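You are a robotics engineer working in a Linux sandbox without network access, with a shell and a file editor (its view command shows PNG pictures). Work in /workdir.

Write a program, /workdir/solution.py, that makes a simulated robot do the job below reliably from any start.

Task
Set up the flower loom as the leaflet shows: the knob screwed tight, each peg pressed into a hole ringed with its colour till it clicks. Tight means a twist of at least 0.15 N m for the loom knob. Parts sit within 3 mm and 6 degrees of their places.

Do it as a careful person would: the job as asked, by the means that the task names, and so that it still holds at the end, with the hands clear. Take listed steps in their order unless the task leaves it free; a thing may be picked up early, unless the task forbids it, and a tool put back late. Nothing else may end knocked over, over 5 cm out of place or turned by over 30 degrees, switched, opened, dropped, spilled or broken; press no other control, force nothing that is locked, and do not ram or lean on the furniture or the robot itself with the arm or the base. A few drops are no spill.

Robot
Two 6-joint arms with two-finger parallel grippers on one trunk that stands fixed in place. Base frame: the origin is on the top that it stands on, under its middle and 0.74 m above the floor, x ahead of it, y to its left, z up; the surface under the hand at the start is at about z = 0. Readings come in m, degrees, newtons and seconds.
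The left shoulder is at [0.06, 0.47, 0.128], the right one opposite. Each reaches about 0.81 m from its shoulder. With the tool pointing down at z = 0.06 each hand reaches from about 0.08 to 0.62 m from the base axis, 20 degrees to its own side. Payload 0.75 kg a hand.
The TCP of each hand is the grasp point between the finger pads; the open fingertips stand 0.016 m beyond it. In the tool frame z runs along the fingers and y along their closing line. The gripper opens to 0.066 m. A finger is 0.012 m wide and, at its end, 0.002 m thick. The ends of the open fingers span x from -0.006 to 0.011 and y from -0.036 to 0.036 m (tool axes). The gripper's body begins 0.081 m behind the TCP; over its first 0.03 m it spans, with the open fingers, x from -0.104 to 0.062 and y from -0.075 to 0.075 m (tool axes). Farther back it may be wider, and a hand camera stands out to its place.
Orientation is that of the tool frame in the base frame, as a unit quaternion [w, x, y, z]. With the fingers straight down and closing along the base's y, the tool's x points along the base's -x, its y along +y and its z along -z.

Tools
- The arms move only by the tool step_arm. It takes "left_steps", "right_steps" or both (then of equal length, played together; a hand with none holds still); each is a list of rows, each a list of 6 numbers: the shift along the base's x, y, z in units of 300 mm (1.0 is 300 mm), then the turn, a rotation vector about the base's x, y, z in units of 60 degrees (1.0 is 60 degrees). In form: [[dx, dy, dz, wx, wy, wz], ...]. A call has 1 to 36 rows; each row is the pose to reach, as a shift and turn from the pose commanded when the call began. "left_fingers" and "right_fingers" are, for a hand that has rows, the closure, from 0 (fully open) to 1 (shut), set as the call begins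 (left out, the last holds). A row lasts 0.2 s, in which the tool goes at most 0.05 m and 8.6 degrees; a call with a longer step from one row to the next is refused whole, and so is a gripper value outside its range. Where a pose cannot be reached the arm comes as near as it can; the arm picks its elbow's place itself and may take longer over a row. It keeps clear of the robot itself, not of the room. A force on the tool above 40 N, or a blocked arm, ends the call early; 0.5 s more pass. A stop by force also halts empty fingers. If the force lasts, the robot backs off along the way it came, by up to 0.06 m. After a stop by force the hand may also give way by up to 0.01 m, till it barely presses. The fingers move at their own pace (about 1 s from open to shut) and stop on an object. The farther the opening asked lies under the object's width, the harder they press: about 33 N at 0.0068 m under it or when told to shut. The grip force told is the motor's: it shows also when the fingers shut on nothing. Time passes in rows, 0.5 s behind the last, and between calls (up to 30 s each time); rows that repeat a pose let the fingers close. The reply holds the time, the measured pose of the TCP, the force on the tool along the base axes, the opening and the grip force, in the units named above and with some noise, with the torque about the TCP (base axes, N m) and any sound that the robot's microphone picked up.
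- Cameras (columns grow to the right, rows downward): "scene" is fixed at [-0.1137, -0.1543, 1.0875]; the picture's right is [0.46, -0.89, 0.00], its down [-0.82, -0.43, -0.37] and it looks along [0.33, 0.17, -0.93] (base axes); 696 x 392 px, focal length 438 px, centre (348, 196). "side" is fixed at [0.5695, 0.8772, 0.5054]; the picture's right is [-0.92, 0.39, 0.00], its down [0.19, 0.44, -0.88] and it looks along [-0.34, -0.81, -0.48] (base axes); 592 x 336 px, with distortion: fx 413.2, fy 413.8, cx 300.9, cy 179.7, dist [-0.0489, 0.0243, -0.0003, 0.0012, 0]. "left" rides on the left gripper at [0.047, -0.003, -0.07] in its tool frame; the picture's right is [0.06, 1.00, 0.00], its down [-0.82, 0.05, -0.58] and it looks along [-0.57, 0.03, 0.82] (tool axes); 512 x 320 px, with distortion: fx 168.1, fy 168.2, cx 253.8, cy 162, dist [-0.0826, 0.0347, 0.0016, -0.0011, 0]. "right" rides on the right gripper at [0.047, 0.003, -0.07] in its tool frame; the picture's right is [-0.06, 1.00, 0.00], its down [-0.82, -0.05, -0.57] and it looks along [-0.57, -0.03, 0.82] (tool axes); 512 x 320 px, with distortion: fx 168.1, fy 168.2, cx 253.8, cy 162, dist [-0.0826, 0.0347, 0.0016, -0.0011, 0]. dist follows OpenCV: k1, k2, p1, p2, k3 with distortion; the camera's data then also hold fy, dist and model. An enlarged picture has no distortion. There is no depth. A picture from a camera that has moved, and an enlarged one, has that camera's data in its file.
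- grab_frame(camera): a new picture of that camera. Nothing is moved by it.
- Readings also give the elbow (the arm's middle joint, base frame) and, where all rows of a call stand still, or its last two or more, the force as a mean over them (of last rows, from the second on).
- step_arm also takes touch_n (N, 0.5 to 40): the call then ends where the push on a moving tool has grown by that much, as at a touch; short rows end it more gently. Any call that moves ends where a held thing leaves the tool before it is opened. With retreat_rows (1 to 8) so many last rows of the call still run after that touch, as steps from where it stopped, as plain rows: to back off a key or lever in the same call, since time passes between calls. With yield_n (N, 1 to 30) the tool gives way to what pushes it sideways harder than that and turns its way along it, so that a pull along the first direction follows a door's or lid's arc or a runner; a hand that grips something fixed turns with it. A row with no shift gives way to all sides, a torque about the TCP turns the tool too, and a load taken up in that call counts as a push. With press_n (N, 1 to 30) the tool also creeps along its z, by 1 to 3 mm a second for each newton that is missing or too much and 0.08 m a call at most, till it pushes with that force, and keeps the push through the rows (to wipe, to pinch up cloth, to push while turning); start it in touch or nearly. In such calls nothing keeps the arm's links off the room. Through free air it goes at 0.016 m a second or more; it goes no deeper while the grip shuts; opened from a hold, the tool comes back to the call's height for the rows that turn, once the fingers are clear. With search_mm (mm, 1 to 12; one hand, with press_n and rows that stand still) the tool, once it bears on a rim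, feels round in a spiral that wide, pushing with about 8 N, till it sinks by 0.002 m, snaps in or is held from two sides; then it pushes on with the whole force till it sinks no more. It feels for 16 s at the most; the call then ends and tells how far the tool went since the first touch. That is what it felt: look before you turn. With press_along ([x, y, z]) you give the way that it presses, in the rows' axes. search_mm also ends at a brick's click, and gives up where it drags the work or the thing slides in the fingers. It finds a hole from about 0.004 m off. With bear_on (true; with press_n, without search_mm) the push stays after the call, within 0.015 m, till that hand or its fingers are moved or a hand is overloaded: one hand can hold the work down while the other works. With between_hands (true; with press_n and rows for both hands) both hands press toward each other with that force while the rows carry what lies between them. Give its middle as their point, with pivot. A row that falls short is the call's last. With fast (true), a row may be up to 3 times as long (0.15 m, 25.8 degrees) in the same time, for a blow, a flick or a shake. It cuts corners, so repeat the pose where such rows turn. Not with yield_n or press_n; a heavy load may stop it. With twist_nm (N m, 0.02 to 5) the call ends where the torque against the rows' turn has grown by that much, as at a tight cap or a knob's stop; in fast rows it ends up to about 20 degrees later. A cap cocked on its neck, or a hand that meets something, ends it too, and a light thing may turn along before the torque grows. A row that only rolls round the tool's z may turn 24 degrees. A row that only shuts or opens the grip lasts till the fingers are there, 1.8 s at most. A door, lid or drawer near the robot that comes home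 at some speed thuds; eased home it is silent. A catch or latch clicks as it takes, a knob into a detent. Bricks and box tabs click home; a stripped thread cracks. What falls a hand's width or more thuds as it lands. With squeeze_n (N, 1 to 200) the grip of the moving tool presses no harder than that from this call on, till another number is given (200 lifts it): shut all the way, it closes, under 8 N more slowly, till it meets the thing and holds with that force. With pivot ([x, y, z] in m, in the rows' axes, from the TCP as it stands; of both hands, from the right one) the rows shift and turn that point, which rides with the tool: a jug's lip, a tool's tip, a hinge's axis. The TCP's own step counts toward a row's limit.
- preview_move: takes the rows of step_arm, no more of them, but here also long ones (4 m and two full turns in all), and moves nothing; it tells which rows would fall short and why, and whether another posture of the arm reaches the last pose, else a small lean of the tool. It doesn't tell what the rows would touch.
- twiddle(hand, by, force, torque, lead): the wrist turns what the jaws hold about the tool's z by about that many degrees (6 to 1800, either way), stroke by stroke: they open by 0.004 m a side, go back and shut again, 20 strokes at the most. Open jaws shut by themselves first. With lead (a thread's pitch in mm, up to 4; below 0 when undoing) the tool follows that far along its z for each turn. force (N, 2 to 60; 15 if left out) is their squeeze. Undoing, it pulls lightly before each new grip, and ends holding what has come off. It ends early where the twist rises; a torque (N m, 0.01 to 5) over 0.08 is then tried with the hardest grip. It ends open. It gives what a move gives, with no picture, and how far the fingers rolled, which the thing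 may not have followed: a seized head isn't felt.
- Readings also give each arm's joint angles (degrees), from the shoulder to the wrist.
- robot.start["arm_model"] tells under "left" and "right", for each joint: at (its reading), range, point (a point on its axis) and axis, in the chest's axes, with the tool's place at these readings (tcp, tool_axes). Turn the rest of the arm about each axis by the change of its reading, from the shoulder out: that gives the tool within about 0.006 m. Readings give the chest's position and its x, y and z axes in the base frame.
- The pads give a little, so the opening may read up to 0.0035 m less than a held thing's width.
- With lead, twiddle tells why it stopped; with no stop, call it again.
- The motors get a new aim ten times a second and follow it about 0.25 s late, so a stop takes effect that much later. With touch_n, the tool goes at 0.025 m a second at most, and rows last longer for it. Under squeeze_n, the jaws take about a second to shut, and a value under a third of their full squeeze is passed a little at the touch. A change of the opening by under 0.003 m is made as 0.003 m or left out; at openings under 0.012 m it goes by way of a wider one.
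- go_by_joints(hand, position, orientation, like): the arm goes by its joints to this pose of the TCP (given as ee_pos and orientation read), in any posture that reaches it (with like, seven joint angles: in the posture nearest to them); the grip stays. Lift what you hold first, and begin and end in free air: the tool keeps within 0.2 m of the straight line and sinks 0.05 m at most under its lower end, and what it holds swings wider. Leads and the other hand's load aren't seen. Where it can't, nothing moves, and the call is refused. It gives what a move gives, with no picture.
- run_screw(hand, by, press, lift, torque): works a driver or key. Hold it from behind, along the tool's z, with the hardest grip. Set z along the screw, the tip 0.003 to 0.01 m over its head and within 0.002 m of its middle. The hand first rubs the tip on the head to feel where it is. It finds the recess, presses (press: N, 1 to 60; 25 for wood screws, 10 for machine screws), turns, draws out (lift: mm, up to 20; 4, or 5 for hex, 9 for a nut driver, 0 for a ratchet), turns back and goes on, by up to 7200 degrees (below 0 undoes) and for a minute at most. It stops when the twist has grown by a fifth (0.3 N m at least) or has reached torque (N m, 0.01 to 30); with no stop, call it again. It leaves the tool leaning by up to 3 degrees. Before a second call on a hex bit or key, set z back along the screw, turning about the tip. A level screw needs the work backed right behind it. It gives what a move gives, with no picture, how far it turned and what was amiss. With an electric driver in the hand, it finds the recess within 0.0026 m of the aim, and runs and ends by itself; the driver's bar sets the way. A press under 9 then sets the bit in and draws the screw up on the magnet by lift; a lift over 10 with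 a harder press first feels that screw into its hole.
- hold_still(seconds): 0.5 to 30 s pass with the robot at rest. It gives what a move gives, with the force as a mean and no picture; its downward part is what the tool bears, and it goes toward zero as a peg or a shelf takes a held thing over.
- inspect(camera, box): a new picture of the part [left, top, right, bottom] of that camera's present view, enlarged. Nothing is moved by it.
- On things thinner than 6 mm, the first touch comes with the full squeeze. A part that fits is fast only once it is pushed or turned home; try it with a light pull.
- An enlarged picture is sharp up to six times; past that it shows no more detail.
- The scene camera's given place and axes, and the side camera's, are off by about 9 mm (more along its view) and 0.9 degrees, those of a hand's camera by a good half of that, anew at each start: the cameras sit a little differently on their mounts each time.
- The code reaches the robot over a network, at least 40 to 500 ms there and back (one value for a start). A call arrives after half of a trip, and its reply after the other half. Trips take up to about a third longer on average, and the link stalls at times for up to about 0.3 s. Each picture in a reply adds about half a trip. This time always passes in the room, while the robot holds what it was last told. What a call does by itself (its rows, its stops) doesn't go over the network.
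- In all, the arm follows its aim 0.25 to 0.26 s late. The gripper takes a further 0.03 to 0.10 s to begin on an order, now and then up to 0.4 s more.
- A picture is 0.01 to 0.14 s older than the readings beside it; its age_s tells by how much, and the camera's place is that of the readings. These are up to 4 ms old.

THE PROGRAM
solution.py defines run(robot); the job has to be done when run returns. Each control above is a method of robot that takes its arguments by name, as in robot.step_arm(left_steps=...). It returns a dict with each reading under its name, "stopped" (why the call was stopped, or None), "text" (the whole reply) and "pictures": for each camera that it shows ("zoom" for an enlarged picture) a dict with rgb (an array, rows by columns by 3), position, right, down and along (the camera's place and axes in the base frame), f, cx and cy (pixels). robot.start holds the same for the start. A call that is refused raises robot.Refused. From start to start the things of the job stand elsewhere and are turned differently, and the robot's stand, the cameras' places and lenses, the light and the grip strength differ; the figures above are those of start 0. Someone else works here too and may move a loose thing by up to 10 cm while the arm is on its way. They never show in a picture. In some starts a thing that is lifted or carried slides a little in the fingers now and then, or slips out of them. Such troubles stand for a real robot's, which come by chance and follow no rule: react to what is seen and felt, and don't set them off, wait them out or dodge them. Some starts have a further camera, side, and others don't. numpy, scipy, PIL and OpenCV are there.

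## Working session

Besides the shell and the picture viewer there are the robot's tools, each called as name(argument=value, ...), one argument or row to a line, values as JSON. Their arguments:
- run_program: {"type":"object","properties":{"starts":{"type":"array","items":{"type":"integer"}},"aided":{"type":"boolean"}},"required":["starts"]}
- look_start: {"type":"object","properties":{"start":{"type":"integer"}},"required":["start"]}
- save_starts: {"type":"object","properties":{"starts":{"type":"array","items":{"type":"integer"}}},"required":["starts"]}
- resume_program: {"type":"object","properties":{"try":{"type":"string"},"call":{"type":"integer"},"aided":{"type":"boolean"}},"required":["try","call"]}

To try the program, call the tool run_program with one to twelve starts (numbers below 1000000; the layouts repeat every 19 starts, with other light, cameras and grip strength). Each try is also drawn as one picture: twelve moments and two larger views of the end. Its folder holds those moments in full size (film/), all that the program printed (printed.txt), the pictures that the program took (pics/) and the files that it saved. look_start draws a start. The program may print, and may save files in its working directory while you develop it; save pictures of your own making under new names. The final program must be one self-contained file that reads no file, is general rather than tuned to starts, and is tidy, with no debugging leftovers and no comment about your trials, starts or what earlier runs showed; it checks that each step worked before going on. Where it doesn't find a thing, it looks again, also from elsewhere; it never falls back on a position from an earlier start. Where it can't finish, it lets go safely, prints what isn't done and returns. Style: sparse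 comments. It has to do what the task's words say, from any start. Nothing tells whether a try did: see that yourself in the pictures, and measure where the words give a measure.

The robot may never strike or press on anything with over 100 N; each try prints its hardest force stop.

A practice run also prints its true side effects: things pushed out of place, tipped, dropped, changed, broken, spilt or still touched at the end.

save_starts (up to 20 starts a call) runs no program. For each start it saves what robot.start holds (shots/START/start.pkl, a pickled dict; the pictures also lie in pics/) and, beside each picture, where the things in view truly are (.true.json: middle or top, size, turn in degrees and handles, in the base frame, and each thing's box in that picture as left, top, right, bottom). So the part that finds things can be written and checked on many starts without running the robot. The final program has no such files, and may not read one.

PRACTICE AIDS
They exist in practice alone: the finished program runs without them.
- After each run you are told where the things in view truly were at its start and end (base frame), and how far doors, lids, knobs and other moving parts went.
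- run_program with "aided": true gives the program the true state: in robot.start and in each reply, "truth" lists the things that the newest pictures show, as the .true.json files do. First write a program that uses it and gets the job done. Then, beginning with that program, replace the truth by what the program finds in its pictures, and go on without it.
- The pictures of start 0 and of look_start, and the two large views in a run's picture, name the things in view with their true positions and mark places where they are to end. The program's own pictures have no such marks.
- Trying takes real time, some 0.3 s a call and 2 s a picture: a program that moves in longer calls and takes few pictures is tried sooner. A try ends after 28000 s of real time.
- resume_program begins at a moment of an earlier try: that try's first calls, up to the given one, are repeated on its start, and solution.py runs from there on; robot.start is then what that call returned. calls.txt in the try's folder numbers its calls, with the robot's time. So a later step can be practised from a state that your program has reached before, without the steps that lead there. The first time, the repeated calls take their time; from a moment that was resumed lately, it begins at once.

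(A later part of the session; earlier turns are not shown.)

```bash
cd /workdir && cat src/j_pegs.py
```

```text
# ---------------------------------------------------------------- pegs

PIN, HEAD = 11 * MM, 4.5 * MM
PADS = TIP - UP * 7.5 * MM
LEANS = np.array([15, 25, 35, 43]) * DEG
Grasp = namedtuple('Grasp', 'worth room peg T opening kind')


def head_grasp(lean):
    """The hand, in the frame of a peg that it holds from behind by the head."""
    R = rot([0, -lean, 0])
    return pose(R, UP * HEAD - R @ PADS)


def head_touch(lean):
    """The shut hand, in the frame of a peg on whose head it presses."""
    R = rot([0, -lean, 0])
    return pose(R, -R @ (CORNER - [1.5 * MM, 0, 0]))


def spun(T, x=(1, 0, 0)):
    """The same peg, with its frame's x towards that direction."""
    return pose(axes(x, T[:3, 2]), T[:3, 3])


def peg_grasps(P, lean):
    """Ways to take a peg, as (drawback, hand's pose, opening, gap to the peg, kind); the drawbacks count like mm of room."""
    axis, ways = P[:3, 2], []
    if abs(axis[2]) > .7:
        top = P if axis[2] < 0 else PEG.at(PEG.middle(P), -axis)
        for yaw, opening in itertools.product(np.arange(12) * np.pi / 6, (26, 19)):
            ways.append((0, spun(top, polar(1, yaw)) @ head_grasp(lean), opening, opening / 2 - 6, 'head' if axis[2] < 0 else 'any'))
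    if abs(axis[2]) < .85:
        down = axes(UP, axis)[:, 0] * -1
        for flip, roll, lean, s, depth, (opening, aside) in itertools.product(
                (1, -1), (0, 12, -12, 25, -25), (0, 15, -15, 30, -30), (25, 22.5, 16, 30), (4.5, 3),
                ((24, 0), (18, 0), (14, 0), (18, 2.5), (18, -2.5), (13, .7), (13, -.7))):
            R = axes(-axis * flip, rot(axis * roll * DEG) @ down)
            tip = apply(P, UP * s * MM) + R @ [0, aside * MM, depth * MM]
            R = R @ rot([0, lean * DEG, 0])
            fit = flip > 0 and 22 < s < 26 and lean > -20
            drawback = abs(roll) / 25 + abs(lean) / 25 + abs(s - 25) / 8 + (4.5 - depth) / 2 + abs(aside) / 5 + (lean < 0 if fit else 2.5)
            ways.append((drawback, pose(R, tip - R @ TIP), opening, opening / 2 - abs(aside) - 4.4, 'shaft' if fit else 'any'))
        for flip, skew, lean, aside, (opening, ahead) in itertools.product(
                (1, -1), (0, 7, -7, 14, -14), (0, 15, -15, 28, -28), (0, 2, -2), ((60, 0), (54, 0), (58, 3), (58, -3))):
            R = axes(np.cross(axis * flip, down), down) @ rot(UP * skew * DEG)
            tip = PEG.middle(P) + R @ [aside * MM, ahead * MM, (4 - abs(lean) / 20) * MM]
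            R = R @ rot([0, lean * DEG, 0])
            drawback = 3 + abs(lean) / 25 + abs(aside) / 4 + abs(skew) / 14
            ways.append((drawback, pose(R, tip - R @ TIP), opening, opening / 2 - abs(ahead) - 24, 'ends'))
    return ways


class Pegger(Fitter):
    def holes(self, colour):
        """The empty holes of a colour, as (wheel, number)."""
        return [(wheel, k) for wheel in self.wheels for k in np.flatnonzero(wheel.tints == colour) if (wheel, k) not in self.seated]

    def peg_seat(self, hole, yaw=0.):
        wheel, k = hole
        return pose(rot(UP * yaw) @ DOWN, apply(self.wheels[wheel].T, wheel.holes[k]) + UP * (PEG.length - PIN))

    def plan_hole(self, arm, holes, grasps):
        """One of the holes, the peg's turn in it and the number of the first of the grasps that serves."""
        for hole in sorted(holes, key=lambda hole: dist(self.peg_seat(hole)[:2, 3], arm.shoulder[:2])):
            blocks = self.obstacles(self.seated.get(hole))
            facing = np.arctan2(*(self.peg_seat(hole)[:3, 3] - arm.shoulder)[1::-1])
            for margin, (k, G), swing in itertools.product((9 * DEG, 3 * DEG), enumerate(grasps), (0, 20, -20, 40, -40, 70, -70)):
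                T = self.peg_seat(hole, facing + swing * DEG) @ G
                if all(arm.ik(shifted(T, UP * h), margin) is not None for h in (0, .06)) and clearance(hand_at(T, 24 * MM), blocks) > 3 * MM:
                    return hole, facing + swing * DEG, k
        raise Failed(f'the {arm.name} hand cannot reach the hole')

    def lean_for(self, arm, colour):
        return LEANS[self.plan_hole(arm, self.holes(colour), [head_grasp(lean) for lean in LEANS])[2]]

    def note_peg(self, peg):
        """Enters a peg as loose, or as standing in its hole."""
        for hole in self.holes(peg.colour):
            if dist(peg.middle, PEG.middle(self.peg_seat(hole))) < 7 * MM and peg.T[2, 2] < -.95:
                peg.T, self.seated[hole] = self.peg_seat(hole), peg
                return
        self.pegs.append(peg)

    def study_pegs(self, arm, place, radius=.06):
        """Looks at a place from two sides and takes the pegs there anew; returns those seen well."""
        views = self.views_round(arm, place, radius, 2, 24 * DEG, .1 + radius)
        self.trays = [fit_tray(T, views) for T in self.trays]
        levels = np.array([10, 26] + [48, 34] * bool(dist(place[:2], self.base[:2, 3]) < PLATE + radius)) * MM

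        def inside(peg):
            away = dist(peg.middle[:2], place[:2])
            clear = all(view.clear(peg.middle, 14 * MM * view.scale(peg.middle)) and view.steepness(peg.middle) > .6 for view in views)
            return away < .02 or away < radius and clear

        old = sorted(filter(inside, self.pegs), key=lambda peg: dist(peg.middle, place))
        rest, new = [peg for peg in self.pegs if peg not in old], []
        for colour in COLOURS:
            known = [peg for peg in old if peg.colour == colour]
            for T in find_pegs(self.peg_shots(views, colour, rest), (.02, .02, .01, 1, .4), [peg.T for peg in known], levels):
                peg = Thing(PEG, T, colour)
                peg.inherit(known)
                if inside(peg) or all(dist(other.middle, peg.middle) > .03 for other in rest if other.colour == colour):
                    new.append(peg)
        self.pegs = rest
        note('pegs', *[f'{p.colour} {p.middle * 1e3} {p.T[:3, 2] * 100}' for p in new], 'before', len(old))
        for peg in new:
            self.note_peg(peg)
        return [peg for peg in new if inside(peg) and peg in self.pegs]

    def trace_peg(self, peg, T, views, give, reaches=(6 * MM, 2 * MM), search=0.):
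        shots = self.peg_shots(views, peg.colour, [other for other in self.pegs if other is not peg])
        start = PEG.slid(T, *shots[0], search) if search else T
        for k, (view, mask) in enumerate(shots):
            cover = PEG.cover(view, start)
            shots[k] = view, touching(mask | cover & (view.score(peg.colour) > .55), cover)
        T, overlap = PEG.trace(start, shots, give, reaches)
        if overlap < .55 or dist(PEG.middle(T), PEG.middle(start)) > .018:
            raise Failed(f'a {peg.colour} peg is not where it should be')
        return T

    def peg_in_hand(self, arm, view=None):
        """Measures the grip. One picture tells little of the distance, so that counts in part unless the peg has visibly slid."""
        self.check_hold(arm)
        view = view or arm.look(PEG.middle(arm.T @ arm.grip), .03)
        grip = inv(arm.T) @ self.trace_peg(arm.held, arm.T @ arm.grip, [view], (2 * MM, 2 * MM, 2 * MM, .15, .15), (8 * MM, 2 * MM))
        held, eye = apply(inv(arm.grip), PADS) * UP, arm.mount[:3, 3]
        moved, ray = apply(grip, held) - apply(arm.grip, held), unit(PADS - eye)
        note('peg in hand', arm.name, apply(arm.grip, UP * HEAD) * 1e3, arm.grip[:3, 2] * 100, '->', apply(grip, UP * HEAD) * 1e3, grip[:3, 2] * 100, 'across', dist(np.cross(moved, ray), 0) * 1e3)
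        if dist(np.cross(moved, ray), 0) < 1.8 * MM:
            grip = shifted(grip, -.7 * (moved @ ray) * unit(PEG.middle(grip) - eye))
        arm.grip = grip

    def plan_peg(self, arm, peg):
        """The grasp with the most room for the fingers, other than those tried; loose pegs nearby give way a little."""
        close = lambda blocks: [block for block in blocks if block.gaps(peg.middle[None])[0] < .2]
        grounds, stands = close(self.grounds()), close(self.stands())
        floors = [block for block in grounds if block.half[0] > .09]
        loose = close(block for other in self.pegs if other is not peg for block in other.blocks())
        firm = close(self.room() + [block for thing in self.things() if thing not in self.pegs for block in thing.blocks()])
        firm += [block for block in grounds if block not in floors]
        skin = apply(peg.T, np.vstack([polar(r, np.arange(12) * np.pi / 6, s) for s, r in PEG.outline]))
        lift = np.clip(min(block.gaps(skin).min() for block in grounds), -3 * MM, 3 * MM)
        floors = [Block(shifted(inv(block.back), UP * lift), block.half + [2 * MM, 2 * MM, 0]) for block in floors]
        lean = self.lean_for(arm, peg.colour) if abs(peg.T[2, 2]) > .7 and self.holes(peg.colour) else 0
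        ways = [(drawback + 2.5 * sum(dist(difference(G, T)[3:], 0) < 20 * DEG for T in peg.tried), G, *way)
                for drawback, G, *way in peg_grasps(peg.T, lean)]
        best = Grasp(-20, -20, peg, None, 0, '')
        for drawback, G, opening, gap, kind in sorted(ways, key=lambda way: way[0] - min(way[3], 4)):
            if min(gap, 4) - drawback <= best.worth:
                break
            balls = hand_at(G, opening * MM)
            hard, soft, floor, berth = (clearance(balls, blocks) / MM for blocks in (firm, loose, floors, stands))
            room = min(gap, 4, hard, 3 * hard - 3, soft + 1, 3 * floor + 3, berth - 6)
            if room - drawback > best.worth and all(arm.ik(T, 4 * DEG) is not None for T in (G, backed(G, .045), shifted(G, UP * .05))):
                best = Grasp(room - drawback, room, peg, G, opening * MM, kind)
                debug = np.array([gap, hard, soft, floor, berth])
        note('plan', peg.colour, best.kind, best.opening * 1e3, best.worth, *([debug, 'tool z', best.T[:3, 2] * 100] if best.kind else []))
        return best

    def take_peg(self, arm, grasp):
        peg, opening, kind = grasp.peg, grasp.opening, grasp.kind
        if not kind:
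            raise Failed(f'a {peg.colour} peg is out of reach')
        peg.tried.append(grasp.T)
        self.move(arm, backed(grasp.T, .04), opening=opening, rest=3)
        T = self.trace_peg(peg, peg.T, [arm.look(peg.middle, .035)], (4 * MM, 4 * MM, .15 * MM, .1, .02))
        note('hover', (PEG.middle(T) - peg.middle) * 1e3, T[:3, 2] * 100)
        G, peg.T = T @ inv(peg.T) @ grasp.T, T
        widths = dict(shaft=(5, 12.5), head=(6, 13), ends=(41, 50), any=(3, 13))[kind]
        self.take(arm, peg, G, opening, widths, 14 * MM, 1.3 * MM if opening > 20 * MM else .9 * MM, 14 if kind == 'ends' else 200)
        arm.line(shifted(arm.T, (-peg.T[:3, 2] if kind == 'head' else UP) * .04), .06)
        self.check_hold(arm)

    def free_spots(self, arm):
        """Places on the table or a tray with nothing near them, the nearest first."""
        patch = np.vstack([polar(r, np.arange(12) * np.pi / 6, 3 * MM) for r in (8 * MM, 20 * MM, 32 * MM, 42 * MM)])
        blocks = self.obstacles()
        spots = np.array(list(itertools.product(np.arange(.06, .5, .02), np.arange(.1, .46, .02) * arm.side, (0, 6 * MM))))
        for spot in sorted(spots, key=lambda spot: dist(spot, arm.T[:3, 3])):
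            gaps = np.min([block.gaps(spot + patch) for block in blocks], 0)
            if .24 < dist(spot[:2], arm.shoulder[:2]) < .5 and gaps.min() > 0 and gaps.max() < 6 * MM:
                yield spot

    def lay_down(self, arm):
        """Lays the held peg on a free spot."""
        axis = arm.grip[:3, 2]
        lean = min(np.arange(-40, 41, 2) * DEG, key=lambda lean: abs((rot([0, lean, 0]) @ axis)[2]) + abs(lean) / 20)
        for spot, swing in itertools.product(itertools.islice(self.free_spots(arm), 12), (0, 60, -60, 120, -120, 180)):
            T = pose(rot(UP * (np.arctan2(*(spot - arm.shoulder)[1::-1]) + swing * DEG)) @ DOWN @ rot([0, lean, 0]))
            balls = np.vstack([hand_at(T, arm.width), arm.held.balls(T @ arm.grip)])
            T = shifted(T, spot - PEG.middle(T @ arm.grip) * [1, 1, 0] + UP * (MM - (balls[:, 2] - balls[:, 3]).min()))
            if arm.ik(T) is not None and self.fits(arm, shifted(T, UP * .04), .015, self.obstacles()) is not None:
                self.move(arm, shifted(T, UP * .04))
                arm.glide(shifted(T, UP * .012))
                arm.line(T, .03)
                arm.held.visits, arm.held.tried = 0, []
                return self.release(arm, min(arm.width + 14 * MM, OPEN))
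        raise Failed('there is no free spot for a peg')

    def meetings(self, giver, lean):
        """Poses of the peg in which it can pass from hand to hand, the best first."""
        taker, key = self.other(giver), (giver.name, lean)
        if key not in self.known_meetings:
            options = []
            for x, y, z, yaw, dip, spin in itertools.product((.18, .26, .34), (.02, .1, .18), (.13, .17), range(0, 141, 20),
                                                             (20, 35, 50, 65), (-50, -25, 0, 25, 50)):
                axis = polar(np.cos(dip * DEG), yaw * DEG * giver.side, -np.sin(dip * DEG))
                P = pose(rot(axis * spin * DEG) @ axes(-UP, axis), np.array([x, y * giver.side, z]) - axis * 25 * MM)
                postures = [giver.ik(P @ pose(axes([0, 0, -1], [1, 0, 0]), UP * 25 * MM)), taker.ik(P @ head_grasp(lean))]
                if all(q is not None and q[4] > 38 * DEG for q in postures):
                    cost = sum(.5 * abs(q[3]) + .2 * abs(q[5]) + .5 * abs(q[4] - 80 * DEG) + 30 * (arm.stretch(q) - .37) ** 2 for arm, q in zip((giver, taker), postures))
                    options.append((cost + 8 * z - 5 * min(dist(P[:2, 3], self.base[:2, 3]), .17), P))
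            self.known_meetings[key] = [P for _, P in sorted(options, key=lambda option: option[0])]
        return self.known_meetings[key]

    def plan_meeting(self, giver, lean):
        taker, blocks = self.other(giver), self.obstacles()
        grip = spun(giver.grip, UP)
        for P in self.meetings(giver, lean)[9 * (self.setbacks % 4):]:
            T, G = P @ inv(grip), P @ head_grasp(lean)
            given = [self.fits(giver, backed(T, gap), .02, blocks) for gap in (0, .04)]
            taken = [self.fits(taker, backed(G, gap), .02, blocks) for gap in (-.005, .045)]
            if all(q is not None and q[4] > 30 * DEG for q in given + taken):
                if between(giver.balls(given[0])[HAND_BODY], taker.balls(taken[0])[HAND_BODY]) > 10 * MM:
                    return T
        raise Failed('the hands cannot meet')

    def pass_peg(self, giver):
        """The other hand takes the peg, which this one holds by its shaft, by the head."""
        taker, peg = self.other(giver), giver.held
        lean = self.lean_for(taker, peg.colour)
        self.move(giver, self.plan_meeting(giver, lean), rest=3)
        self.peg_in_hand(giver)
        bare = apply(inv(giver.grip), [11.5 * MM, 0, 0])[2]
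        if abs(giver.grip[0, 2]) < .75 or bare < 10.5 * MM:
            raise Failed('a peg lies badly in the fingers')
        peg.T = giver.T @ spun(giver.grip, UP)
        sides = [peg.T @ head_grasp(lean) @ pose(p=(.008, y, -.045)) for y in (.03, -.03, 0)]
        self.move(taker, next((T for T in sides if self.fits(taker, T, .02, self.obstacles()) is not None), sides[-1]), opening=26 * MM, rest=3)
        views = [taker.look(peg.middle, .03)]
        T = peg.T
        peg.T = self.trace_peg(peg, peg.T, views, (6 * MM, 6 * MM, 6 * MM, .04, .04), (4 * MM, 2 * MM), 14 * MM)
        note('taker sees', apply(inv(T), peg.T[:3, 3]) * 1e3, T[:3, :3].T @ peg.T[:3, 2] * 100)
        T = peg.T
        taker.line(backed(peg.T @ head_grasp(lean), .035), rest=0)
        taker.glide(backed(peg.T @ head_grasp(lean), .02), rest=3)
        views.append(taker.look(peg.middle, .03))
        peg.T = self.trace_peg(peg, peg.T, views, (3 * MM, 3 * MM, 3 * MM, .04, .04), (3 * MM, 1.5 * MM))
        note('taker sees', apply(inv(T), peg.T[:3, 3]) * 1e3, T[:3, :3].T @ peg.T[:3, 2] * 100)
        G = backed(peg.T @ head_grasp(lean), np.clip(13.5 * MM - bare, 0, 2.5 * MM))
        self.take(taker, peg, G, 26 * MM, (giver.clasp / MM + 2.2 if self.setbacks < 2 else 6, 13), 9 * MM, lead=False)
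        giver.held = None
        giver.fingers(26 * MM)
        giver.line(backed(giver.T, .04))
        return taker

    def push_in(self, arm, T):
        """Feels the held peg's pin into its hole and pushes it towards the hand's pose T; False if it met the rim."""
        pin, width = apply(arm.grip, UP * PEG.length), arm.width
        height = lambda: (apply(arm.T, pin) - apply(T, pin))[2]
        arm.line_up(shifted(T, UP * (PIN + 4 * MM)), -UP, MM, pin)
        arm.line(shifted(T, UP * (PIN - 4 * MM)), .03)
        note('  feel', (apply(arm.T, pin) - apply(T, pin)) * 1e3, arm.force, arm.heard)
        for force, limit in ((2, 10.2), (4, 9.5), (7, 7.5), (10, 5.5), (13, 5.5)):
            if height() > limit * MM:
                return False
            if arm.press(shifted(T, UP * max(height() - 3 * MM, 0)), force) or height() < -2 * MM or arm.width < width - .6 * MM:
                break
            note('  at', height() * 1e3)
        return True

    def stands_in(self, arm, seat):
        """Looks whether the held peg stands in its hole; where it cannot be made out, the feel counts."""
        view = arm.look(PEG.middle(seat), .035)
        try:
            T = self.trace_peg(arm.held, shifted(seat, UP * 4 * MM), [view], (.3 * MM, .3 * MM, 5 * MM, .03, .03), (9 * MM, 2 * MM))
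        except Failed:
            return True
        arm.grip, off = inv(arm.T) @ T, T[:3, 3] - seat[:3, 3]
        note('stands', off * 1e3, T[:3, 2] * 100)
        return off[2] < 7.5 * MM and dist(off[:2], 0) < 5 * MM and T[2, 2] < -.98

    def seat_peg(self, arm):
        peg = arm.held
        self.peg_in_hand(arm)
        if arm.grip[2, 2] < .6:
            raise Failed('a peg lies badly in the fingers')
        hole, yaw, _ = self.plan_hole(arm, self.holes(peg.colour), [inv(spun(arm.grip))])
        over = lambda height: shifted(self.peg_seat(hole, yaw), UP * height) @ inv(spun(arm.grip))
        self.move(arm, over(PIN + .047), rest=3)
        self.follow_loom(arm.look(apply(self.peg_seat(hole), UP * PEG.length), .07))
        for aside in GROPING[:8]:
            arm.glide(over(PIN + .022), .06, rest=3)
            view = arm.look(apply(self.peg_seat(hole), UP * 18 * MM), .045)
            self.follow_loom(view, .8)
            self.peg_in_hand(arm, view)
            arm.heard = ''
            inside = self.push_in(arm, shifted(over(0), aside))
            peg.clicked = 'snap' in arm.heard
            note('seated', hole[0].name, hole[1], inside, peg.clicked)
            if peg.clicked or inside and self.stands_in(arm, self.peg_seat(hole)):
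                self.pegs.remove(peg)
                self.seated[hole], peg.presses, arm.grip = peg, 0, inv(arm.T) @ self.peg_seat(hole)
                self.release(arm, 24 * MM)
                peg.clicked = 'snap' in arm.heard
                return
            arm.line(shifted(arm.T, UP * .014), .06, rest=0)
        raise Failed('a peg does not go into its hole')

    def unseat(self, hole):
        """Takes a peg for loose again, unless a closer look finds it standing in its hole."""
        peg = self.seated.pop(hole)
        self.pegs.append(peg)
        self.study_pegs(self.by_reach(peg.middle)[0], peg.middle)
        raise Failed(f'a {peg.colour} peg does not seem to be in its hole')

    def check_peg(self, hole, views):
        peg = self.seated[hole]
        points = apply(peg.T, np.vstack([polar(2.5 * MM, np.arange(4) * np.pi / 2, s * MM) for s in (2, 6, 12)]))
        shares = [(view.sample(view.score(peg.colour), view.project(points)) > 1).mean() for view in views if view.clear(points[0])]
        note('check', hole[0].name, hole[1], np.array(shares) * 100)
        if max(shares, default=1) < .4:
            self.unseat(hole)

    def press_home(self, hole):
        """Presses a peg that has not clicked yet with the shut fingertips."""
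        peg, touches = self.seated[hole], [head_touch(lean) for lean in LEANS]
        arm = self.by_reach(peg.middle)[0]
        _, yaw, k = self.plan_hole(arm, [hole], touches)
        over = lambda height: shifted(self.peg_seat(hole, yaw), UP * height) @ touches[k]
        self.move(arm, over(.05), opening=OPEN, rest=3)
        view = arm.look(peg.middle, .06)
        self.follow_loom(view, .8)
        self.check_peg(hole, [view])
        arm.glide(over(.025), opening=0)
        arm.line_up(over(.012), -UP, MM)
        arm.heard, peg.presses = '', peg.presses + 1
        arm.line(over(MM), .03)
        for force in (5, 10, 15, 19, 23)[:2 + peg.presses]:
            clicked = arm.press(over(MM), force)
            felt = (arm.T - over(0))[2, 3] > -5 * MM
            if clicked or not felt:
                break
        arm.line(shifted(arm.T, UP * .04))
        arm.fingers(24 * MM)
        peg.clicked = 'snap' in arm.heard
        if not (peg.clicked or felt):
            self.unseat(hole)

    def fit_peg(self, colour):
        """Puts in one peg of that colour; one that lies awkwardly, or in its way, is only laid down elsewhere."""
        loose = [peg for peg in self.pegs if peg.colour == colour]
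        if not loose:
            raise Lost(f'no loose {colour} peg was found')
        peg = min(loose, key=lambda peg: (peg.visits, -peg.middle[2]))
        arm, place = self.by_reach(peg.middle)[0], peg.middle
        peg.visits += 1
        found = [peg for peg in self.study_pegs(arm, place) if peg.colour == colour]
        if not found:
            return self.study_pegs(arm, place, .13)
        peg = min(found, key=lambda peg: dist(peg.middle, place))
        grasp = self.plan_peg(arm, peg)
        if grasp.room < .5:
            beside = [other for other in self.pegs if other is not peg and between(peg.balls(), other.balls()) < 12 * MM]
            grasp = max([grasp] + [self.plan_peg(arm, other) for other in beside], key=lambda grasp: grasp.room)
        self.take_peg(arm, grasp)
        if grasp.peg.colour == colour and grasp.kind in ('head', 'shaft'):
            self.seat_peg(arm if grasp.kind == 'head' else self.pass_peg(arm))
        else:
            self.lay_down(arm)
```

```bash
cd /workdir && cat src/c_parts.py src/f_calib.py
```

```text
# ---------------------------------------------------------------- the parts

RIM = 8.5 * MM
PLATE, PLATE_TOP, WHEEL_TOP, STUD_TOP = 98 * MM, 28 * MM, 42 * MM, 70 * MM


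class Rims:
    """Holes with coloured rims, in the plane z = 0."""

    def __init__(self, holes, tints):
        self.holes, self.tints = np.array(holes), np.array(tints)

    def spot(self, view, T, reach):
        """The whole rims that show near where this pose puts them, as (hole numbers, pixels)."""
        holes, index, px = apply(T, self.holes), [], []
        for colour in sorted(set(self.tints)):
            for *middle, size in view.rims(colour):
                away = np.where(self.tints == colour, dist(view.project(holes), middle), np.inf)
                scale = view.scale(holes[away.argmin()])
                if away.min() < reach * scale and .7 < size / scale / (2 * RIM) < 1.8:
                    index.append(away.argmin())
                    px.append(middle)
        return np.array(index, int), np.array(px)

    def misses(self, T, view, index, px):
        """How far, in mm, the rims were seen from where this pose puts them."""
        holes = apply(T, self.holes[index])
        return ((view.project(holes) - px) / view.scale(holes.mean(0)) / MM).ravel()

    def landings(self, T, eye, rays, colour):
        """For rays at rims of one colour: where each lands, from the nearest hole, and that hole's number."""
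        eye, rays = apply(inv(T), eye), rays @ T[:3, :3]
        points, own = eye - rays * eye[2] / rays[:, 2:], np.flatnonzero(self.tints == colour)
        index = own[cdist(points, self.holes[own]).argmin(1)]
        return (points - self.holes[index])[:, :2], index

    def gaps(self, T, outlines):
        return np.concatenate([dist(self.landings(T, *outline)[0], 0) - RIM for outline in outlines])

    def trace(self, T, views, give, reach):
        """Fits the pose to all that shows of the rims' edges; returns it and the share seen of each rim."""
        start, give, scales = T, np.array(give), np.repeat([MM, .01], 3)
        edges = [(*view.outline(view.mask(colour), 1 - view.hidden, 3000), colour) for view in views for colour in sorted(set(self.tints))]
        whole = [(view, *found) for view in views for found in [self.spot(view, T, reach)] if len(found[0])]
        if sum(len(index) for _, index, _ in whole) > 2:
            misses = lambda x: np.concatenate([self.misses(nudged(start, x), *sighting) for sighting in whole] + [.15 * x / give])
            x = least_squares(misses, np.zeros(6), x_scale=give, loss='soft_l1', f_scale=.3).x
        else:
            steps = np.linspace(-reach, reach, 2 * int(reach / (1.5 * MM)) + 1)
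            sparse = [(eye, rays[::len(rays) // 250 + 1], colour) for eye, rays, colour in edges]
            x = max((np.array([a, b, 0, 0, 0, 0]) for a in steps for b in steps),
                    key=lambda x: np.exp(-(self.gaps(nudged(start, x), sparse) / MM) ** 2).sum())
        for band in (2.2 * MM, MM):
            outlines = []
            for eye, rays, colour in edges:
                rays = rays[np.abs(self.gaps(nudged(start, x), [(eye, rays, colour)])) < band]
                outlines.append((eye, rays[::len(rays) // 200 + 1], colour))

            def misses(x):
                gaps = self.gaps(nudged(start, x), outlines) / (band / 3)
                return np.r_[.3 * gaps / np.hypot(1, gaps), x / give]

            x, _ = solve(misses, x, scales, 12)
        seen = np.zeros((len(self.holes), 12), bool)
        for outline in outlines:
            points, index = self.landings(nudged(start, x), *outline)
            on = np.abs(dist(points, 0) - RIM) < .5 * MM
            seen[index[on], (np.arctan2(*points[on].T) // (np.pi / 6)).astype(int) % 12] = True
        note('   trace', sum(len(w[1]) for w in whole), seen.sum(1))
        return nudged(start, x), seen.mean(1)


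class Wheel(Rims):
    """The ring or the disc. Its frame lies in its top face, with x through a hole of the first colour."""

    def __init__(self, name, colours, circle, turn, tubes):
        super().__init__(polar(circle, np.arange(8) * np.pi / 4), colours * 4)
        self.name, self.colours, self.circle, self.turn = name, colours, circle, turn
        self.tubes = np.array(tubes) * MM
        self.radius = self.tubes[0, 0]
        self.balls = np.c_[polar(circle, np.arange(24) * np.pi / 12, -7 * MM), [13 * MM] * 24]

    def middle(self, T):
        return T[:3, 3]

    def cover(self, view, T):
        return view.hull(apply(T, np.vstack([polar(r, np.arange(24) * np.pi / 12, z) for r, *ends, _ in self.tubes for z in ends])))

    def match(self, view, z, yaw=0.):
        """The wheel's pose, taken as level at height z, and its rims as (hole numbers, pixels)."""
        rims = np.array([(k, *r) for k, colour in enumerate(self.colours) for r in view.rims(colour)]).reshape(-1, 4)
        places = view.on_plane(rims[:, 1:3], z)
        sizes = np.array([r[3] / view.scale(p) / (2 * RIM) for r, p in zip(rims, places)])
        keep = (sizes > .7) & (sizes < 1.8)
        kind, px, xy = rims[keep, 0].astype(int), rims[keep, 1:3], places[keep] @ [1, 1j, 0]
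        model = self.holes @ [1, 1j, 0]
        best = (2, None, None)
        for i, j in itertools.combinations(range(len(xy)), 2):
            for k in range(kind[j], 8, 2):
                if k == kind[i]:
                    continue
                turn = (xy[j] - xy[i]) / (model[k] - model[kind[i]])
                if abs(abs(turn) - 1) > .15:
                    continue
                gaps = np.abs(xy[:, None] - xy[i] - turn * (model - model[kind[i]]))
                gaps[kind[:, None] != np.arange(8) % 2] = 1
                misses = gaps.min(1) / (.15 * self.circle)
                quality = np.clip(1 - misses ** 2, 0, 1).sum()
                if quality > best[0] + 1e-6:
                    best = (quality, misses < 1, gaps.argmin(1))
        if best[0] < 2.5:
            return None
        xy, px, index = xy[best[1]], px[best[1]], best[2][best[1]]
        turn = np.angle(np.vdot(model[index] - model[index].mean(), xy - xy.mean()))
        middle = xy.mean() - np.exp(1j * turn) * model[index].mean()
        quarters = int(np.round(wrap(turn - yaw) / (np.pi / 2)))
        return flat(middle.real, middle.imag, z, turn - quarters * np.pi / 2), (index + 2 * quarters) % 8, px


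RING = Wheel('ring', ('teal', 'yellow'), 75 * MM, 0, [(88, -14, 0, 62)])
DISC = Wheel('disc', ('purple', 'red'), 43 * MM, 22.5 * DEG, [(56, -14, 0, 0), (15, 0, 16, 0)])


class Solid:
    """A turned part, given by its outline (mm along z from the top, mm of radius)."""

    CELL, PAD = .2 * MM, 30 * MM

    def __init__(self, name, outline, tubes):
        self.name, self.outline, self.tubes = name, np.array(outline) * MM, np.array(tubes) * MM
        self.length, self.radius = self.outline.max(0)
        shape = np.round((self.outline.max(0) + [2 * self.PAD, self.PAD]) / self.CELL).astype(int)
        cells = np.moveaxis(np.indices(shape), 0, -1) * self.CELL - [self.PAD, 0]
        corners = np.vstack([[0, 0], self.outline, [self.length, 0]])
        self.depth = np.min([dist(cells, a + np.clip((cells - a) @ (b - a) / ((b - a) @ (b - a)), 0, 1)[..., None] * (b - a))
                             for a, b in zip(corners, corners[1:])], 0)
        self.depth[cells[..., 1] < np.interp(cells[..., 0], *self.outline.T, left=-1, right=-1)] *= -1
        self.balls = np.array([(0, 0, s, self.radius) for s in np.linspace(self.radius, self.length - self.radius, 7)])

    def middle(self, T):
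        return T[:3, 3] + T[:3, 2] * self.length / 2

    def at(self, middle, axis):
        axis = unit(axis)
        return pose(axes(UP if abs(axis[2]) < .9 else [1, 0, 0], axis), middle - axis * self.length / 2)

    def gaps(self, T, eye, rays):
        """How far each ray passes from the surface; below 0 where it cuts the part."""
        eye, rays = apply(inv(T), eye), rays @ T[:3, :3]
        reach = np.hypot(self.length / 2, self.radius)
        t = rays @ (UP * self.length / 2 - eye)
        for span in (np.linspace(-reach, reach, 31), np.linspace(-reach, reach, 13) / 18):
            x, y, z = (eye[k] + (t[:, None] + span) * rays[:, k:k + 1] for k in range(3))
            depth = ndimage.map_coordinates(self.depth, [(z + self.PAD) / self.CELL, np.hypot(x, y) / self.CELL], order=1, mode='nearest')
            t = t + span[depth.argmin(1)]
        return depth.min(1)

    def cover(self, view, T):
        """The pixels that the part takes up."""
        rings = [apply(T, polar(r, np.arange(16) * np.pi / 8, s)) for s, r in self.outline]
        return np.bitwise_or.reduce([view.hull(np.vstack(pair)) for pair in zip(rings, rings[1:])])

    def slid(self, T, view, mask, reach):
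        """The pose moved across the line of sight to where the part covers the mask best."""
        scale, cover = view.scale(self.middle(T)), self.cover(view, T)
        pattern, pad = np.float32(2 * cover) - grown(cover, 1.5 * MM * scale), int(reach * scale)
        fit = cv2.matchTemplate(np.float32(np.pad(mask & ~view.hidden, pad)), pattern, cv2.TM_CCORR)
        return shifted(T, view.T[:3, :2] @ (np.array(cv2.minMaxLoc(fit)[3]) - pad) / scale)

    def fit(self, T, outlines, give, coarse=True):
        """Moves the part till it touches the rays of the outlines, given as (eye, rays)."""
        middle = self.middle(T)

        def posed(x):
            R = T[:3, :3] @ rot([x[3], x[4], 0])
            return pose(R, middle + x[:3] - R[:, 2] * self.length / 2)

        def misses(x, scale):
            gaps = np.concatenate([self.gaps(posed(x), eye, rays) for eye, rays in outlines]) / scale
            return np.r_[np.sign(gaps) * np.sqrt(np.log1p(gaps ** 2)) if scale > MM else gaps / np.hypot(1, gaps), x / give]

        x = np.zeros(5)
        for scale in [2 * MM] * coarse + [.6 * MM]:
            x, _ = solve(lambda x: misses(x, scale), x, np.repeat([MM, .04], [3, 2]), 12)
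        return posed(x)

    def overlap(self, T, shots, margin=0.):
        """The share that the part and, up to a margin round it, the masks have in common; shots are (view, mask)."""
        both = either = 0
        for view, mask in shots:
            cover, scale = self.cover(view, T), view.scale(self.middle(T))
            both += (cover & mask & ~view.hidden).sum() / scale ** 2
            either += ((cover | mask & grown(cover, margin * scale)) & ~view.hidden).sum() / scale ** 2
        return both / (either + (5 * MM) ** 2)

    def trace(self, T, shots, give, reaches=(7 * MM, 2.5 * MM)):
        """Fits the part to the edges of the masks near it; returns its pose and overlap."""
        count = 40 + 120 // max(1, len(shots))
        for reach in reaches:
            outlines = [view.outline(mask, grown(self.cover(view, T), reach * view.scale(self.middle(T))), count) for view, mask in shots]
            outlines = [(eye, rays) for eye, rays in outlines if len(rays) > 8]
            if not outlines:
                return T, 0.
            T = self.fit(T, outlines, np.array(give), reach > 3 * MM)
        return T, self.overlap(T, shots)


PEG = Solid('peg', [(0, 3.9), (2.6, 5.9), (6.5, 5.9), (8.7, 4.4), (32.7, 4.4), (35.2, 6), (36.9, 6), (37, 2.9), (47, 2.9), (48, 1.8)],
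            [(6, 0, 8, 0), (4.4, 0, 48, 0), (6, 34, 37, 0)])
KNOB = Solid('knob', [(0, 12.5), (4, 13.7), (16, 13.7), (20, 12.5)], [(14, 0, 20, 0)])
COLOURS = ('purple', 'red', 'teal', 'yellow')


class Thing:
    """A part on the table, on the loom or in a hand."""

    def __init__(self, part, T, colour=None):
        self.part, self.T, self.colour = part, T, colour
        self.visits, self.tried, self.presses, self.clicked = 0, [], 0, False

    def inherit(self, things):
        """Takes over the attempts made at a thing that was seen in the same place before."""
        for other in things:
            if other.colour == self.colour and dist(other.middle, self.middle) < .015:
                self.visits, self.tried, self.presses, self.clicked = other.visits, other.tried, other.presses, other.clicked

    @property
    def middle(self):
        return self.part.middle(self.T)

    def balls(self, T=None):
        return np.c_[apply(self.T if T is None else T, self.part.balls[:, :3]), self.part.balls[:, 3]]

    def blocks(self):
        return [tube(self.T, *size) for size in self.part.tubes]


# ---------------------------------------------------------------- calibration

CORNER = np.array([8.5, 0, 15.5]) * MM


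def fingertips(views):
    """The pixels of the two open fingers' inner tip corners, from pictures of one box with changing background."""
    lightest = np.max([v.score('light') / np.percentile(v.score('light'), 75) for v in views], 0)
    mask = cv2.morphologyEx((lightest < .56).astype(np.uint8), cv2.MORPH_OPEN, np.ones((3, 3)))
    count, labels, stats, middles = cv2.connectedComponentsWithStats(mask)
    if count < 3:
        return None
    corners = []
    for side, label in zip((-1, 1), sorted(1 + np.argsort(stats[1:, 4])[-2:], key=lambda k: middles[k, 0])):
        rows, columns = np.nonzero(labels == label)
        k = (rows + side * columns * .8).argmin()
        corners.append((columns[k], rows[k]))
    return np.array(corners, float)


def calibrate(arms, wheels, sightings, tips):
    """Fits joint offsets, camera mounts and the wheels' poses to the rims and fingertips seen; returns the misses."""
    start = dict(wheels)
    give = np.r_[np.tile([.05] * 6 + [5 * MM] * 3 + [.008] * 3, len(arms)), np.tile([.03, .03, .03, .03, .1], len(wheels))]

    def misses(x):
        parts = iter(np.split(x, np.cumsum([6, 6] * len(arms) + [5] * len(wheels))))
        for arm in arms:
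            arm.offset, mount = next(parts), next(parts)
            arm.mount = nudged(arm.given_mount, mount)
        for wheel in wheels:
            wheels[wheel] = nudged(start[wheel], np.insert(next(parts), 2, 0))
        out = [wheel.misses(wheels[wheel], view.arm.placed(view), index, px) for wheel, view, index, px in sightings]
        for view, width, px in tips:
            view.T = view.arm.mount
            out.append(((view.project(CORNER + np.outer([-.5, .5], [0, width, 0])) - px) / view.scale(CORNER) / MM).ravel())
        return out

    x = np.zeros(len(give))
    for loss, scale in (('soft_l1', 1), ('cauchy', .5)):
        x = least_squares(lambda x: np.r_[np.concatenate(misses(x)), .2 * x / give], x, x_scale=give, loss=loss,
                          f_scale=scale, max_nfev=40).x
    return np.array([np.median(np.abs(m)) for m in misses(x)[:len(sightings)]])
```

```bash
cd /workdir && cat src/g_find.py; cat dev/dbg.py
```

```text
# ---------------------------------------------------------------- finding things

CELL = 2 * MM
CHART = np.stack(np.meshgrid(np.arange(-.1, .7, CELL), np.arange(-.62, .62, CELL), [0.], indexing='ij'), -1)[:, :, 0]
RACK = np.array([(x, y, 18) for x in (-22, 22) for y in (-72, -24, 24, 72)]) * MM


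def table_tint(views):
    """How the table's colour in these pictures differs from a grey green."""
    u, v = (np.concatenate([view.score(k)[view.hidden == 0][::17] for view in views]) for k in 'uv')
    table = u < np.percentile(u, 60)
    return np.median(u[table]) + .06, np.median(v[table]) + .19


def charted(views, images, z):
    """The images laid on the level z, one layer for each; masked where unseen."""
    layers = []
    for view, image in zip(views, images):
        px = view.project(CHART + UP * z).astype(np.float32)
        layers.append(cv2.remap(np.where(view.hidden, np.nan, image).astype(np.float32), px, None, cv2.INTER_LINEAR, borderValue=np.nan))
    return np.ma.masked_invalid(layers)


def rack_spots(view):
    """Pixels of the dark holes in wood."""
    light, size = view.score('light'), view.scale(view.on_plane(view.size / 2, 0)) * MM
    around = cv2.morphologyEx(light, cv2.MORPH_CLOSE, np.ones((int(11 * size) | 1,) * 2))
    spots = []
    for px in blobs((light < .6 * around) & (view.hidden == 0), 6):
        middle = px.mean(0)
        place = view.on_plane(middle, RACK[0, 2])
        spread = np.sqrt(np.linalg.eigvalsh(np.cov(view.on_plane(px, RACK[0, 2])[:, :2].T)).clip(0)) * 2 / MM
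        rim = view.project(place + polar(6.5 * MM, np.arange(8) * np.pi / 4))
        if 1.6 < spread[0] and spread[1] < min(4.8, 1.6 * spread[0]) and np.median(view.sample(view.score('wood'), rim)) > 1:
            spots.append(middle)
    return np.array(spots).reshape(-1, 2)


def find_tray(views, side):
    """A tray's pose by the holes of its rack; the origin lies under their middle."""
    spots = np.vstack([view.on_plane(rack_spots(view), RACK[0, 2]) for view in views]) @ [1, 1j, 0]
    spots, model = spots[spots.imag * side > .05], RACK @ [1, 1j, 0]
    best = (4.2, None)
    for spot, hole, yaw in itertools.product(spots, model, np.arange(-30, 31, 2) * DEG):
        gaps = np.abs(spots[:, None] - spot - (model - hole) * np.exp(1j * yaw))
        quality = np.clip(1 - (gaps.min(0) / (7 * MM)) ** 2, 0, 1).sum()
        if quality > best[0]:
            best = (quality, gaps)
    if best[1] is None:
        return None
    keep = best[1].min(1) < 5 * MM
    spots, model = spots[keep], model[best[1].argmin(1)[keep]]
    yaw = np.angle(np.vdot(model - model.mean(), spots - spots.mean()))
    middle = spots.mean() - np.exp(1j * yaw) * model.mean()
    return flat(middle.real, middle.imag, 0, yaw)


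def fit_tray(T, views):
    """Corrects a tray's pose by those of its rack's holes that show."""
    sightings = []
    for view in views:
        for px in rack_spots(view):
            away = dist(view.project(apply(T, RACK)), px) / view.scale(T[:3, 3])
            sightings += [(view, RACK[away.argmin()], px)] * int(away.min() < 7 * MM)
    posed = lambda x: nudged(T, np.r_[x[:3], 0, 0, x[3]])
    misses = lambda x: np.concatenate([(view.project(apply(posed(x), hole)) - px) / view.scale(T[:3, 3]) / (.4 * MM)
                                       for view, hole, px in sightings] + [x / [3 * MM, 3 * MM, 2 * MM, .02]])
    return posed(least_squares(misses, np.zeros(4), x_scale=[MM, MM, MM, .01], loss='soft_l1').x)


def find_leaflet(views):
    """The foot of the leaflet, as its x and its least and greatest y."""
    white = [(view.score('v') > -.16) & (np.abs(view.score('u') - .05) < .12)
             & (view.score('pale') > 1.25 * np.percentile(view.score('pale'), 35)) for view in views]
    chart = (charted(views, white, 0).mean(0).filled(0) > .6) & (CHART[..., 0] > .38) & (np.abs(CHART[..., 1]) < .45)
    chart = cv2.morphologyEx(chart.astype(np.uint8), cv2.MORPH_CLOSE, np.ones((5, 5)))
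    chart = cv2.morphologyEx(chart, cv2.MORPH_OPEN, np.ones((3, 25)))
    rows = np.nonzero(chart.sum(1) * CELL > .12)[0]
    if not len(rows):
        return None
    ys = CHART[0, chart[rows[0]:rows[0] + 8].any(0), 1]
    return CHART[rows[0], 0, 0], ys.min(), ys.max()


def plate_gaps(T, eye, rays):
    eye, rays, corner = apply(inv(T), eye), rays @ T[:3, :3], 6 * MM
    levels = np.linspace(2 * MM, PLATE_TOP, 6)[:, None, None]
    d = np.abs(eye[:2] + rays[:, :2] * (levels - eye[2]) / rays[:, 2:]) - PLATE + corner
    return (dist(np.maximum(d, 0), 0) + np.minimum(d.max(-1), 0)).min(0) - corner


def fit_base(T, views, rise=.1 * MM):
    """Fits the base's plate to the edges of the wood near it; returns its pose and the share of edge points that agree."""
    corners = np.array(list(itertools.product((-PLATE, PLATE), (-PLATE, PLATE), (0, PLATE_TOP))))
    give = np.array([.03, .03, rise, .3])
    for reach, scale in ((12 * MM, 2 * MM), (4 * MM, .6 * MM)):
        outlines = []
        for view in views:
            hull, band = view.hull(apply(T, corners)), reach * view.scale(T[:3, 3])
            outlines.append(view.outline(view.mask('wood'), grown(hull, band) & grown(1 - hull, band), 200))
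        posed = lambda x: nudged(T, np.r_[x[:3], 0, 0, x[3]])
        gaps = lambda x: np.concatenate([plate_gaps(posed(x), *outline) for outline in outlines]) / scale
        x, _ = solve(lambda x: np.r_[gaps(x) / np.hypot(1, gaps(x)), x / give], np.zeros(4), np.array([MM, MM, MM, .01]))
        agree, T = (np.abs(gaps(x)) < 2.5).sum() / (len(gaps(x)) + 20), posed(x)
    return T, agree


def find_base(views, trays):
    wood = charted(views, [view.mask('wood') for view in views], PLATE_TOP).mean(0).filled(0).astype(np.float32)
    for T in trays:
        wood[tray_blocks(T)[0].gaps(CHART.reshape(-1, 3)).reshape(wood.shape) < 10 * MM] = 0
    cells = np.moveaxis(np.indices((151, 151)), 0, -1) * CELL - .15
    best = (-np.inf, None)
    for yaw in np.arange(-45, 45, 3) * DEG:
        d = np.abs(cells @ rot(UP * yaw)[:2, :2]).max(-1) - PLATE
        fit = cv2.filter2D(wood, -1, ((d < 0) - 1. * ((d > 0) & (d < 15 * MM))).astype(np.float32), borderType=cv2.BORDER_CONSTANT)
        if fit.max() > best[0]:
            best = (fit.max(), flat(*CHART.reshape(-1, 3)[fit.argmax()], yaw))
    T, agree = fit_base(best[1], views)
    return T if best[0] * CELL ** 2 > 2 * PLATE ** 2 and agree > .4 else None


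def leaflet_cover(view, leaflet):
    x, low, high = leaflet
    return view.hull([(x + up * .7, y, up) for up in (0, .15, .3) for y in (low, high)
                      if apply(inv(view.T), (x + up * .7, y, up))[2] > 0] or [(0, 0, -1)])


def peg_guesses(view, px, z):
    """Poses, lying and standing, for a patch that may be one peg or two."""
    guesses = []
    points = view.on_plane(px, z)
    along = np.linalg.eigh(np.cov(points.T))[1][:, 2]
    parts = [points]
    if len(px) / view.scale(points.mean(0)) ** 2 > 520 * MM ** 2:
        for way in (along, np.cross(UP, along)):
            ahead = (points - points.mean(0)) @ way > 0
            parts += [points[ahead], points[~ahead]]
    for part in parts:
        along = np.linalg.eigh(np.cov(part.T))[1][:, 2]
        guesses += [PEG.at(part.mean(0), along * way) for way in (1, -1)]
    return guesses + [PEG.at(view.on_plane(px.mean(0), z + 26 * MM) - UP * 4 * MM, -UP)]


def find_pegs(shots, give, known=(), levels=(10 * MM,), most=6):
    """The poses of the pegs on masks of one colour, given as (view, mask); known poses are tried first."""
    left, found = [(view, mask & ~view.hidden) for view, mask in shots], []

    def explain(batches, near, least):
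        fits = []
        for guesses in batches:
            fits += [(PEG.overlap(T, near, 4 * MM), overlap, T) for T, overlap in (PEG.trace(T, near, give) for T in guesses)]
            likeness, overlap, T = max(fits, key=lambda fit: fit[0])
            if likeness > .8:
                break
        if overlap < .62 or likeness < least:
            return False
        found.extend([T] * all(dist(PEG.middle(T), PEG.middle(P)) > 8 * MM for P in found))
        for view, mask in left:
            mask &= ~grown(PEG.cover(view, T), (1.2 if any(view is v for v, _ in near) else 4) * MM * view.scale(PEG.middle(T)))
        return True

    doubted = [T for T in known if not explain([[T, PEG.at(PEG.middle(T), -T[:3, 2])]], left, .8)]
    for _ in range(3 * most):
        patches = []
        for view, mask in left:
            rough = grown(view.hidden, 3)
            for px in blobs(mask, 25):
                place = view.on_plane(px.mean(0), levels[0])
                area = len(px) / (view.scale(place) * MM) ** 2
                cut = px.min() < 2 or (px > view.size - 3).any() or view.sample(rough, px).any()
                if area > (200 if cut else 90) and view.steepness(place) > .6:
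                    patches.append((min(area, 900 - area) - 300 * cut + 300 * view.steepness(place), view, mask, px))
        if not patches or len(found) >= most:
            break
        _, view, mask, px = max(patches, key=lambda patch: patch[0])
        middle = view.on_plane(px.mean(0), levels[0])
        others = [shot for shot in left if shot[0].arm is view.arm and shot[0].clear(middle)
                  and shot[0].steepness(middle) > .6 and dist(shot[0].T[:3, 3], view.T[:3, 3]) > .02]
        near = [(view, mask)] + sorted(others, key=lambda shot: -shot[0].steepness(middle))[:2]
        batches = [[T for T in doubted if dist(PEG.middle(T), middle) < .03] + peg_guesses(view, px, levels[0])]
        if not explain(batches + [peg_guesses(view, px, z) for z in levels[1:]], near, .4):
            mask[px[:, 1], px[:, 0]] = 0
    return found


def knob_mask(view, middle):
    """The pale patch near that place."""
    pale, px, size = view.score('pale'), view.project(middle), view.scale(middle)
    away = dist(np.moveaxis(np.indices(pale.shape)[::-1], 0, -1), px) / size
    top, ground = np.percentile(pale[away < 12 * MM], 80), np.percentile(pale[(away > 20 * MM) & (away < 30 * MM)], 75)
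    return ((pale > ground + .3 * (top - ground)) & (view.score('v') > -.35)).astype(np.uint8)


def fit_knob(T, views, give, blurs=(MM, .35 * MM)):
    """Moves the knob till its two rims lie on the sharpest edges; returns its pose and their sharpness."""
    around, end = np.tile(polar(1, np.arange(40) * np.pi / 20), (2, 1)), np.repeat([0, 1], 40)
    points = around * (12.35 + .5 * end[:, None]) * MM + np.outer(end, UP) * KNOB.length
    middle, scales = KNOB.middle(T), np.repeat([MM, .08], [3, 2])

    def posed(x):
        R = T[:3, :3] @ rot([x[3], x[4], 0])
        return pose(R, middle + T[:3, :3] @ x[:3] - R[:, 2] * KNOB.length / 2)

    def sharpness(P):
        total = 0
        for view, (rightward, downward) in zip(views, slopes):
            eye = apply(inv(P), view.T[:3, 3])
            weights = ((around @ eye > 13 * MM) | np.where(end, eye[2] > KNOB.length, eye[2] < 0)) * np.where(end == (eye[2] > 0), 1, .5)
            px = view.project(apply(P, points))
            along = view.project(apply(P, points + np.cross(UP, around) * MM)) - px
            along /= dist(along, 0)[:, None] + 1e-9
            at = lambda image: cv2.remap(image, np.float32(px[None]), None, cv2.INTER_CUBIC)[0]
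            total += weights @ np.log1p(dist(at(rightward) * along[:, 1:] - at(downward) * along[:, :1], 0) / .06) / weights.sum()
        return total / len(views)

    x = np.zeros(5)
    for blur in blurs:
        slopes = [view.slopes(blur * view.scale(middle)) for view in views]
        x = minimize(lambda x: .02 * dist(x * scales / give, 0) ** 2 - sharpness(posed(x * scales)), x, method='Nelder-Mead',
                     options=dict(initial_simplex=x + np.eye(6, 5) * 1.5 * blur / MM, xatol=.05, fatol=1e-3)).x
    return posed(x * scales), sharpness(posed(x * scales))


def find_knob(views, skip):
    """The pose of the one pale, round thing; `skip` gives for each view the pixels to leave out."""
    cells = dist(np.moveaxis(np.indices((31, 31)), 0, -1), 15) * CELL
    kernel = lambda mask: (mask / mask.sum()).astype(np.float32)
    layers = charted(views, [np.where(mask, np.nan, np.log(view.score('pale') + 5) - 2 * np.maximum(view.score('u') - .17, 0)) for view, mask in zip(views, skip)], 20 * MM)
    contrasts = []
    for layer in layers:
        seen = cv2.filter2D(1 - layer.mask.astype(np.float32), -1, kernel(cells < 9 * MM))
        mean = lambda mask: cv2.filter2D(layer.filled(0), -1, kernel(mask)) / (cv2.filter2D(1 - layer.mask.astype(np.float32), -1, kernel(mask)) + 1e-6)
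        band = (cells > 22 * MM) & (cells < 30 * MM)
        around = np.max([mean(np.rot90(band & (np.indices(band.shape).min(0) >= 15), k)) for k in range(4)], 0)
        contrasts.append(np.ma.masked_where(seen < .99, mean(cells < 9 * MM) - around))
    contrasts = np.ma.array(contrasts)
    contrast = contrasts.sum(0).filled(0) / (contrasts.count(0) + .7)
    middle = CHART.reshape(-1, 3)[contrast.argmax()] + UP * 15 * MM
    near = sorted((view for view in views if view.clear(middle, 25)), key=lambda view: -view.steepness(middle))[:2]
    if contrast.max() < .25 or not near:
        return None
    return KNOB.trace(KNOB.at(middle, -UP), [(view, knob_mask(view, middle)) for view in near], (.01, .01, MM, .03, .03))[0]
import pickle, time, os, json
from PIL import Image
np.set_printoptions(suppress=True, linewidth=200, precision=1)
_LOG = None
def log(*a):
    global _LOG
    if _LOG is None: _LOG = open('log.txt', 'w')
    print(*a, file=_LOG, flush=True)
def dump(name, obj):
    pickle.dump(obj, open(name + '.pkl', 'wb'))
def vdump(v):
    return dict(rgb=v.rgb, f=v.f, cx=v.centre[0], cy=v.centre[1], T=v.T, q=v.q, arm=v.arm.name if v.arm else None, hidden=v.hidden)
_R = None
def note(*a):
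    log('%6.1f' % (_R.t if _R else 0), *[np.round(x, 2) if isinstance(x, (float, np.floating)) else x for x in a])
class Tap:
    def __init__(s, robot):
        global _R
        s.r, s.t, s.n, s.start, s.Refused = robot, 0, 0, robot.start, robot.Refused; _R = s
    def __getattr__(s, k):
        def f(**kw):
            out = getattr(s.r, k)(**kw); s.n += 1; s.t = out.get('t', s.t)
            if out.get('stopped'): note('STOPPED', k, out['stopped'])
            return out
        return f
_CL = ('Arm', 'View', 'Thing', 'Bench', 'Fitter', 'Pegger', 'Job')
def _blank(c): return object.__new__(c)
def save(J, name):
    r = J.robot
    for o in [J] + J.arms: o.robot = None
    class P(pickle.Pickler):
        def persistent_id(s, o):
            if isinstance(o, (Wheel, Solid)): return 'part:' + o.name
            if isinstance(o, type) and o.__name__ in _CL: return 'class:' + o.__name__
            if o is _blank: return 'class:_blank'
        def reducer_override(s, o):
            if type(o).__name__ in _CL:
                d = dict(o.__dict__)
                if '_scores' in d: d['_scores'] = None
                return _blank, (type(o),), d
            return NotImplemented
    with open(name + '.pkl', 'wb') as f: P(f).dump(J)
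    for o in [J] + J.arms: o.robot = r
    note('saved', name, 'call', r.n if r else None)
def restore(path, robot):
    G = globals()
    class U(pickle.Unpickler):
        def persistent_load(s, k):
            t, n = k.split(':')
            return G[n.upper()] if t == 'part' else G.get('Job', G['Pegger']) if n in ('Bench', 'Fitter', 'Pegger') else G[n]
    J = U(open(path, 'rb')).load()
    for o in [J] + J.arms: o.robot = robot
    J.__dict__ = {**dict(setbacks=0, scene_camera=np.array([-.1137,-.1543,1.0875]), chance=np.random.default_rng(0)), **J.__dict__}
    for a in J.arms: a.__dict__.setdefault('gripping', False)
    for t in J.things():
        t.__dict__ = {**dict(visits=0, tried=[], presses=0, clicked=t in J.seated.values()), **t.__dict__}
    return J

import traceback
def explain(e):
    note('FAILED', repr(e))
    if not isinstance(e, Failed): log(traceback.format_exc())
    _F.append(e)
    if STOP_AT_FAILURE or len(_F) >= MAX_FAILURES: raise SystemExit
def checkpoint(J, name):
    J.sightings = J.tips = None
    name = name + ('_%d' % _R.t if name == 'look round' or name in [n for n, *_ in J.steps()] else '')
    save(J, name.replace('press in ', '').replace(' peg ', '').replace('put on the ', '').replace(' ', '_'))
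    if name == LAST: raise SystemExit
STOP_AT_FAILURE, LAST, MAX_FAILURES, _F = False, None, 8, []
_run = globals().get('run')
def run(robot):
    try: _run(Tap(robot))
    except SystemExit: pass
    import resource; u = resource.getrusage(resource.RUSAGE_SELF); note('END cpu', u.ru_utime, 'MB', u.ru_maxrss // 1024)
def resumed(path, last=None, stop=False):
    def run(robot):
        global LAST, STOP_AT_FAILURE
        LAST, STOP_AT_FAILURE = last, stop
        try: restore('/workdir/runs/' + path + '.pkl', Tap(robot)).work()
        except SystemExit: pass
    return run
```

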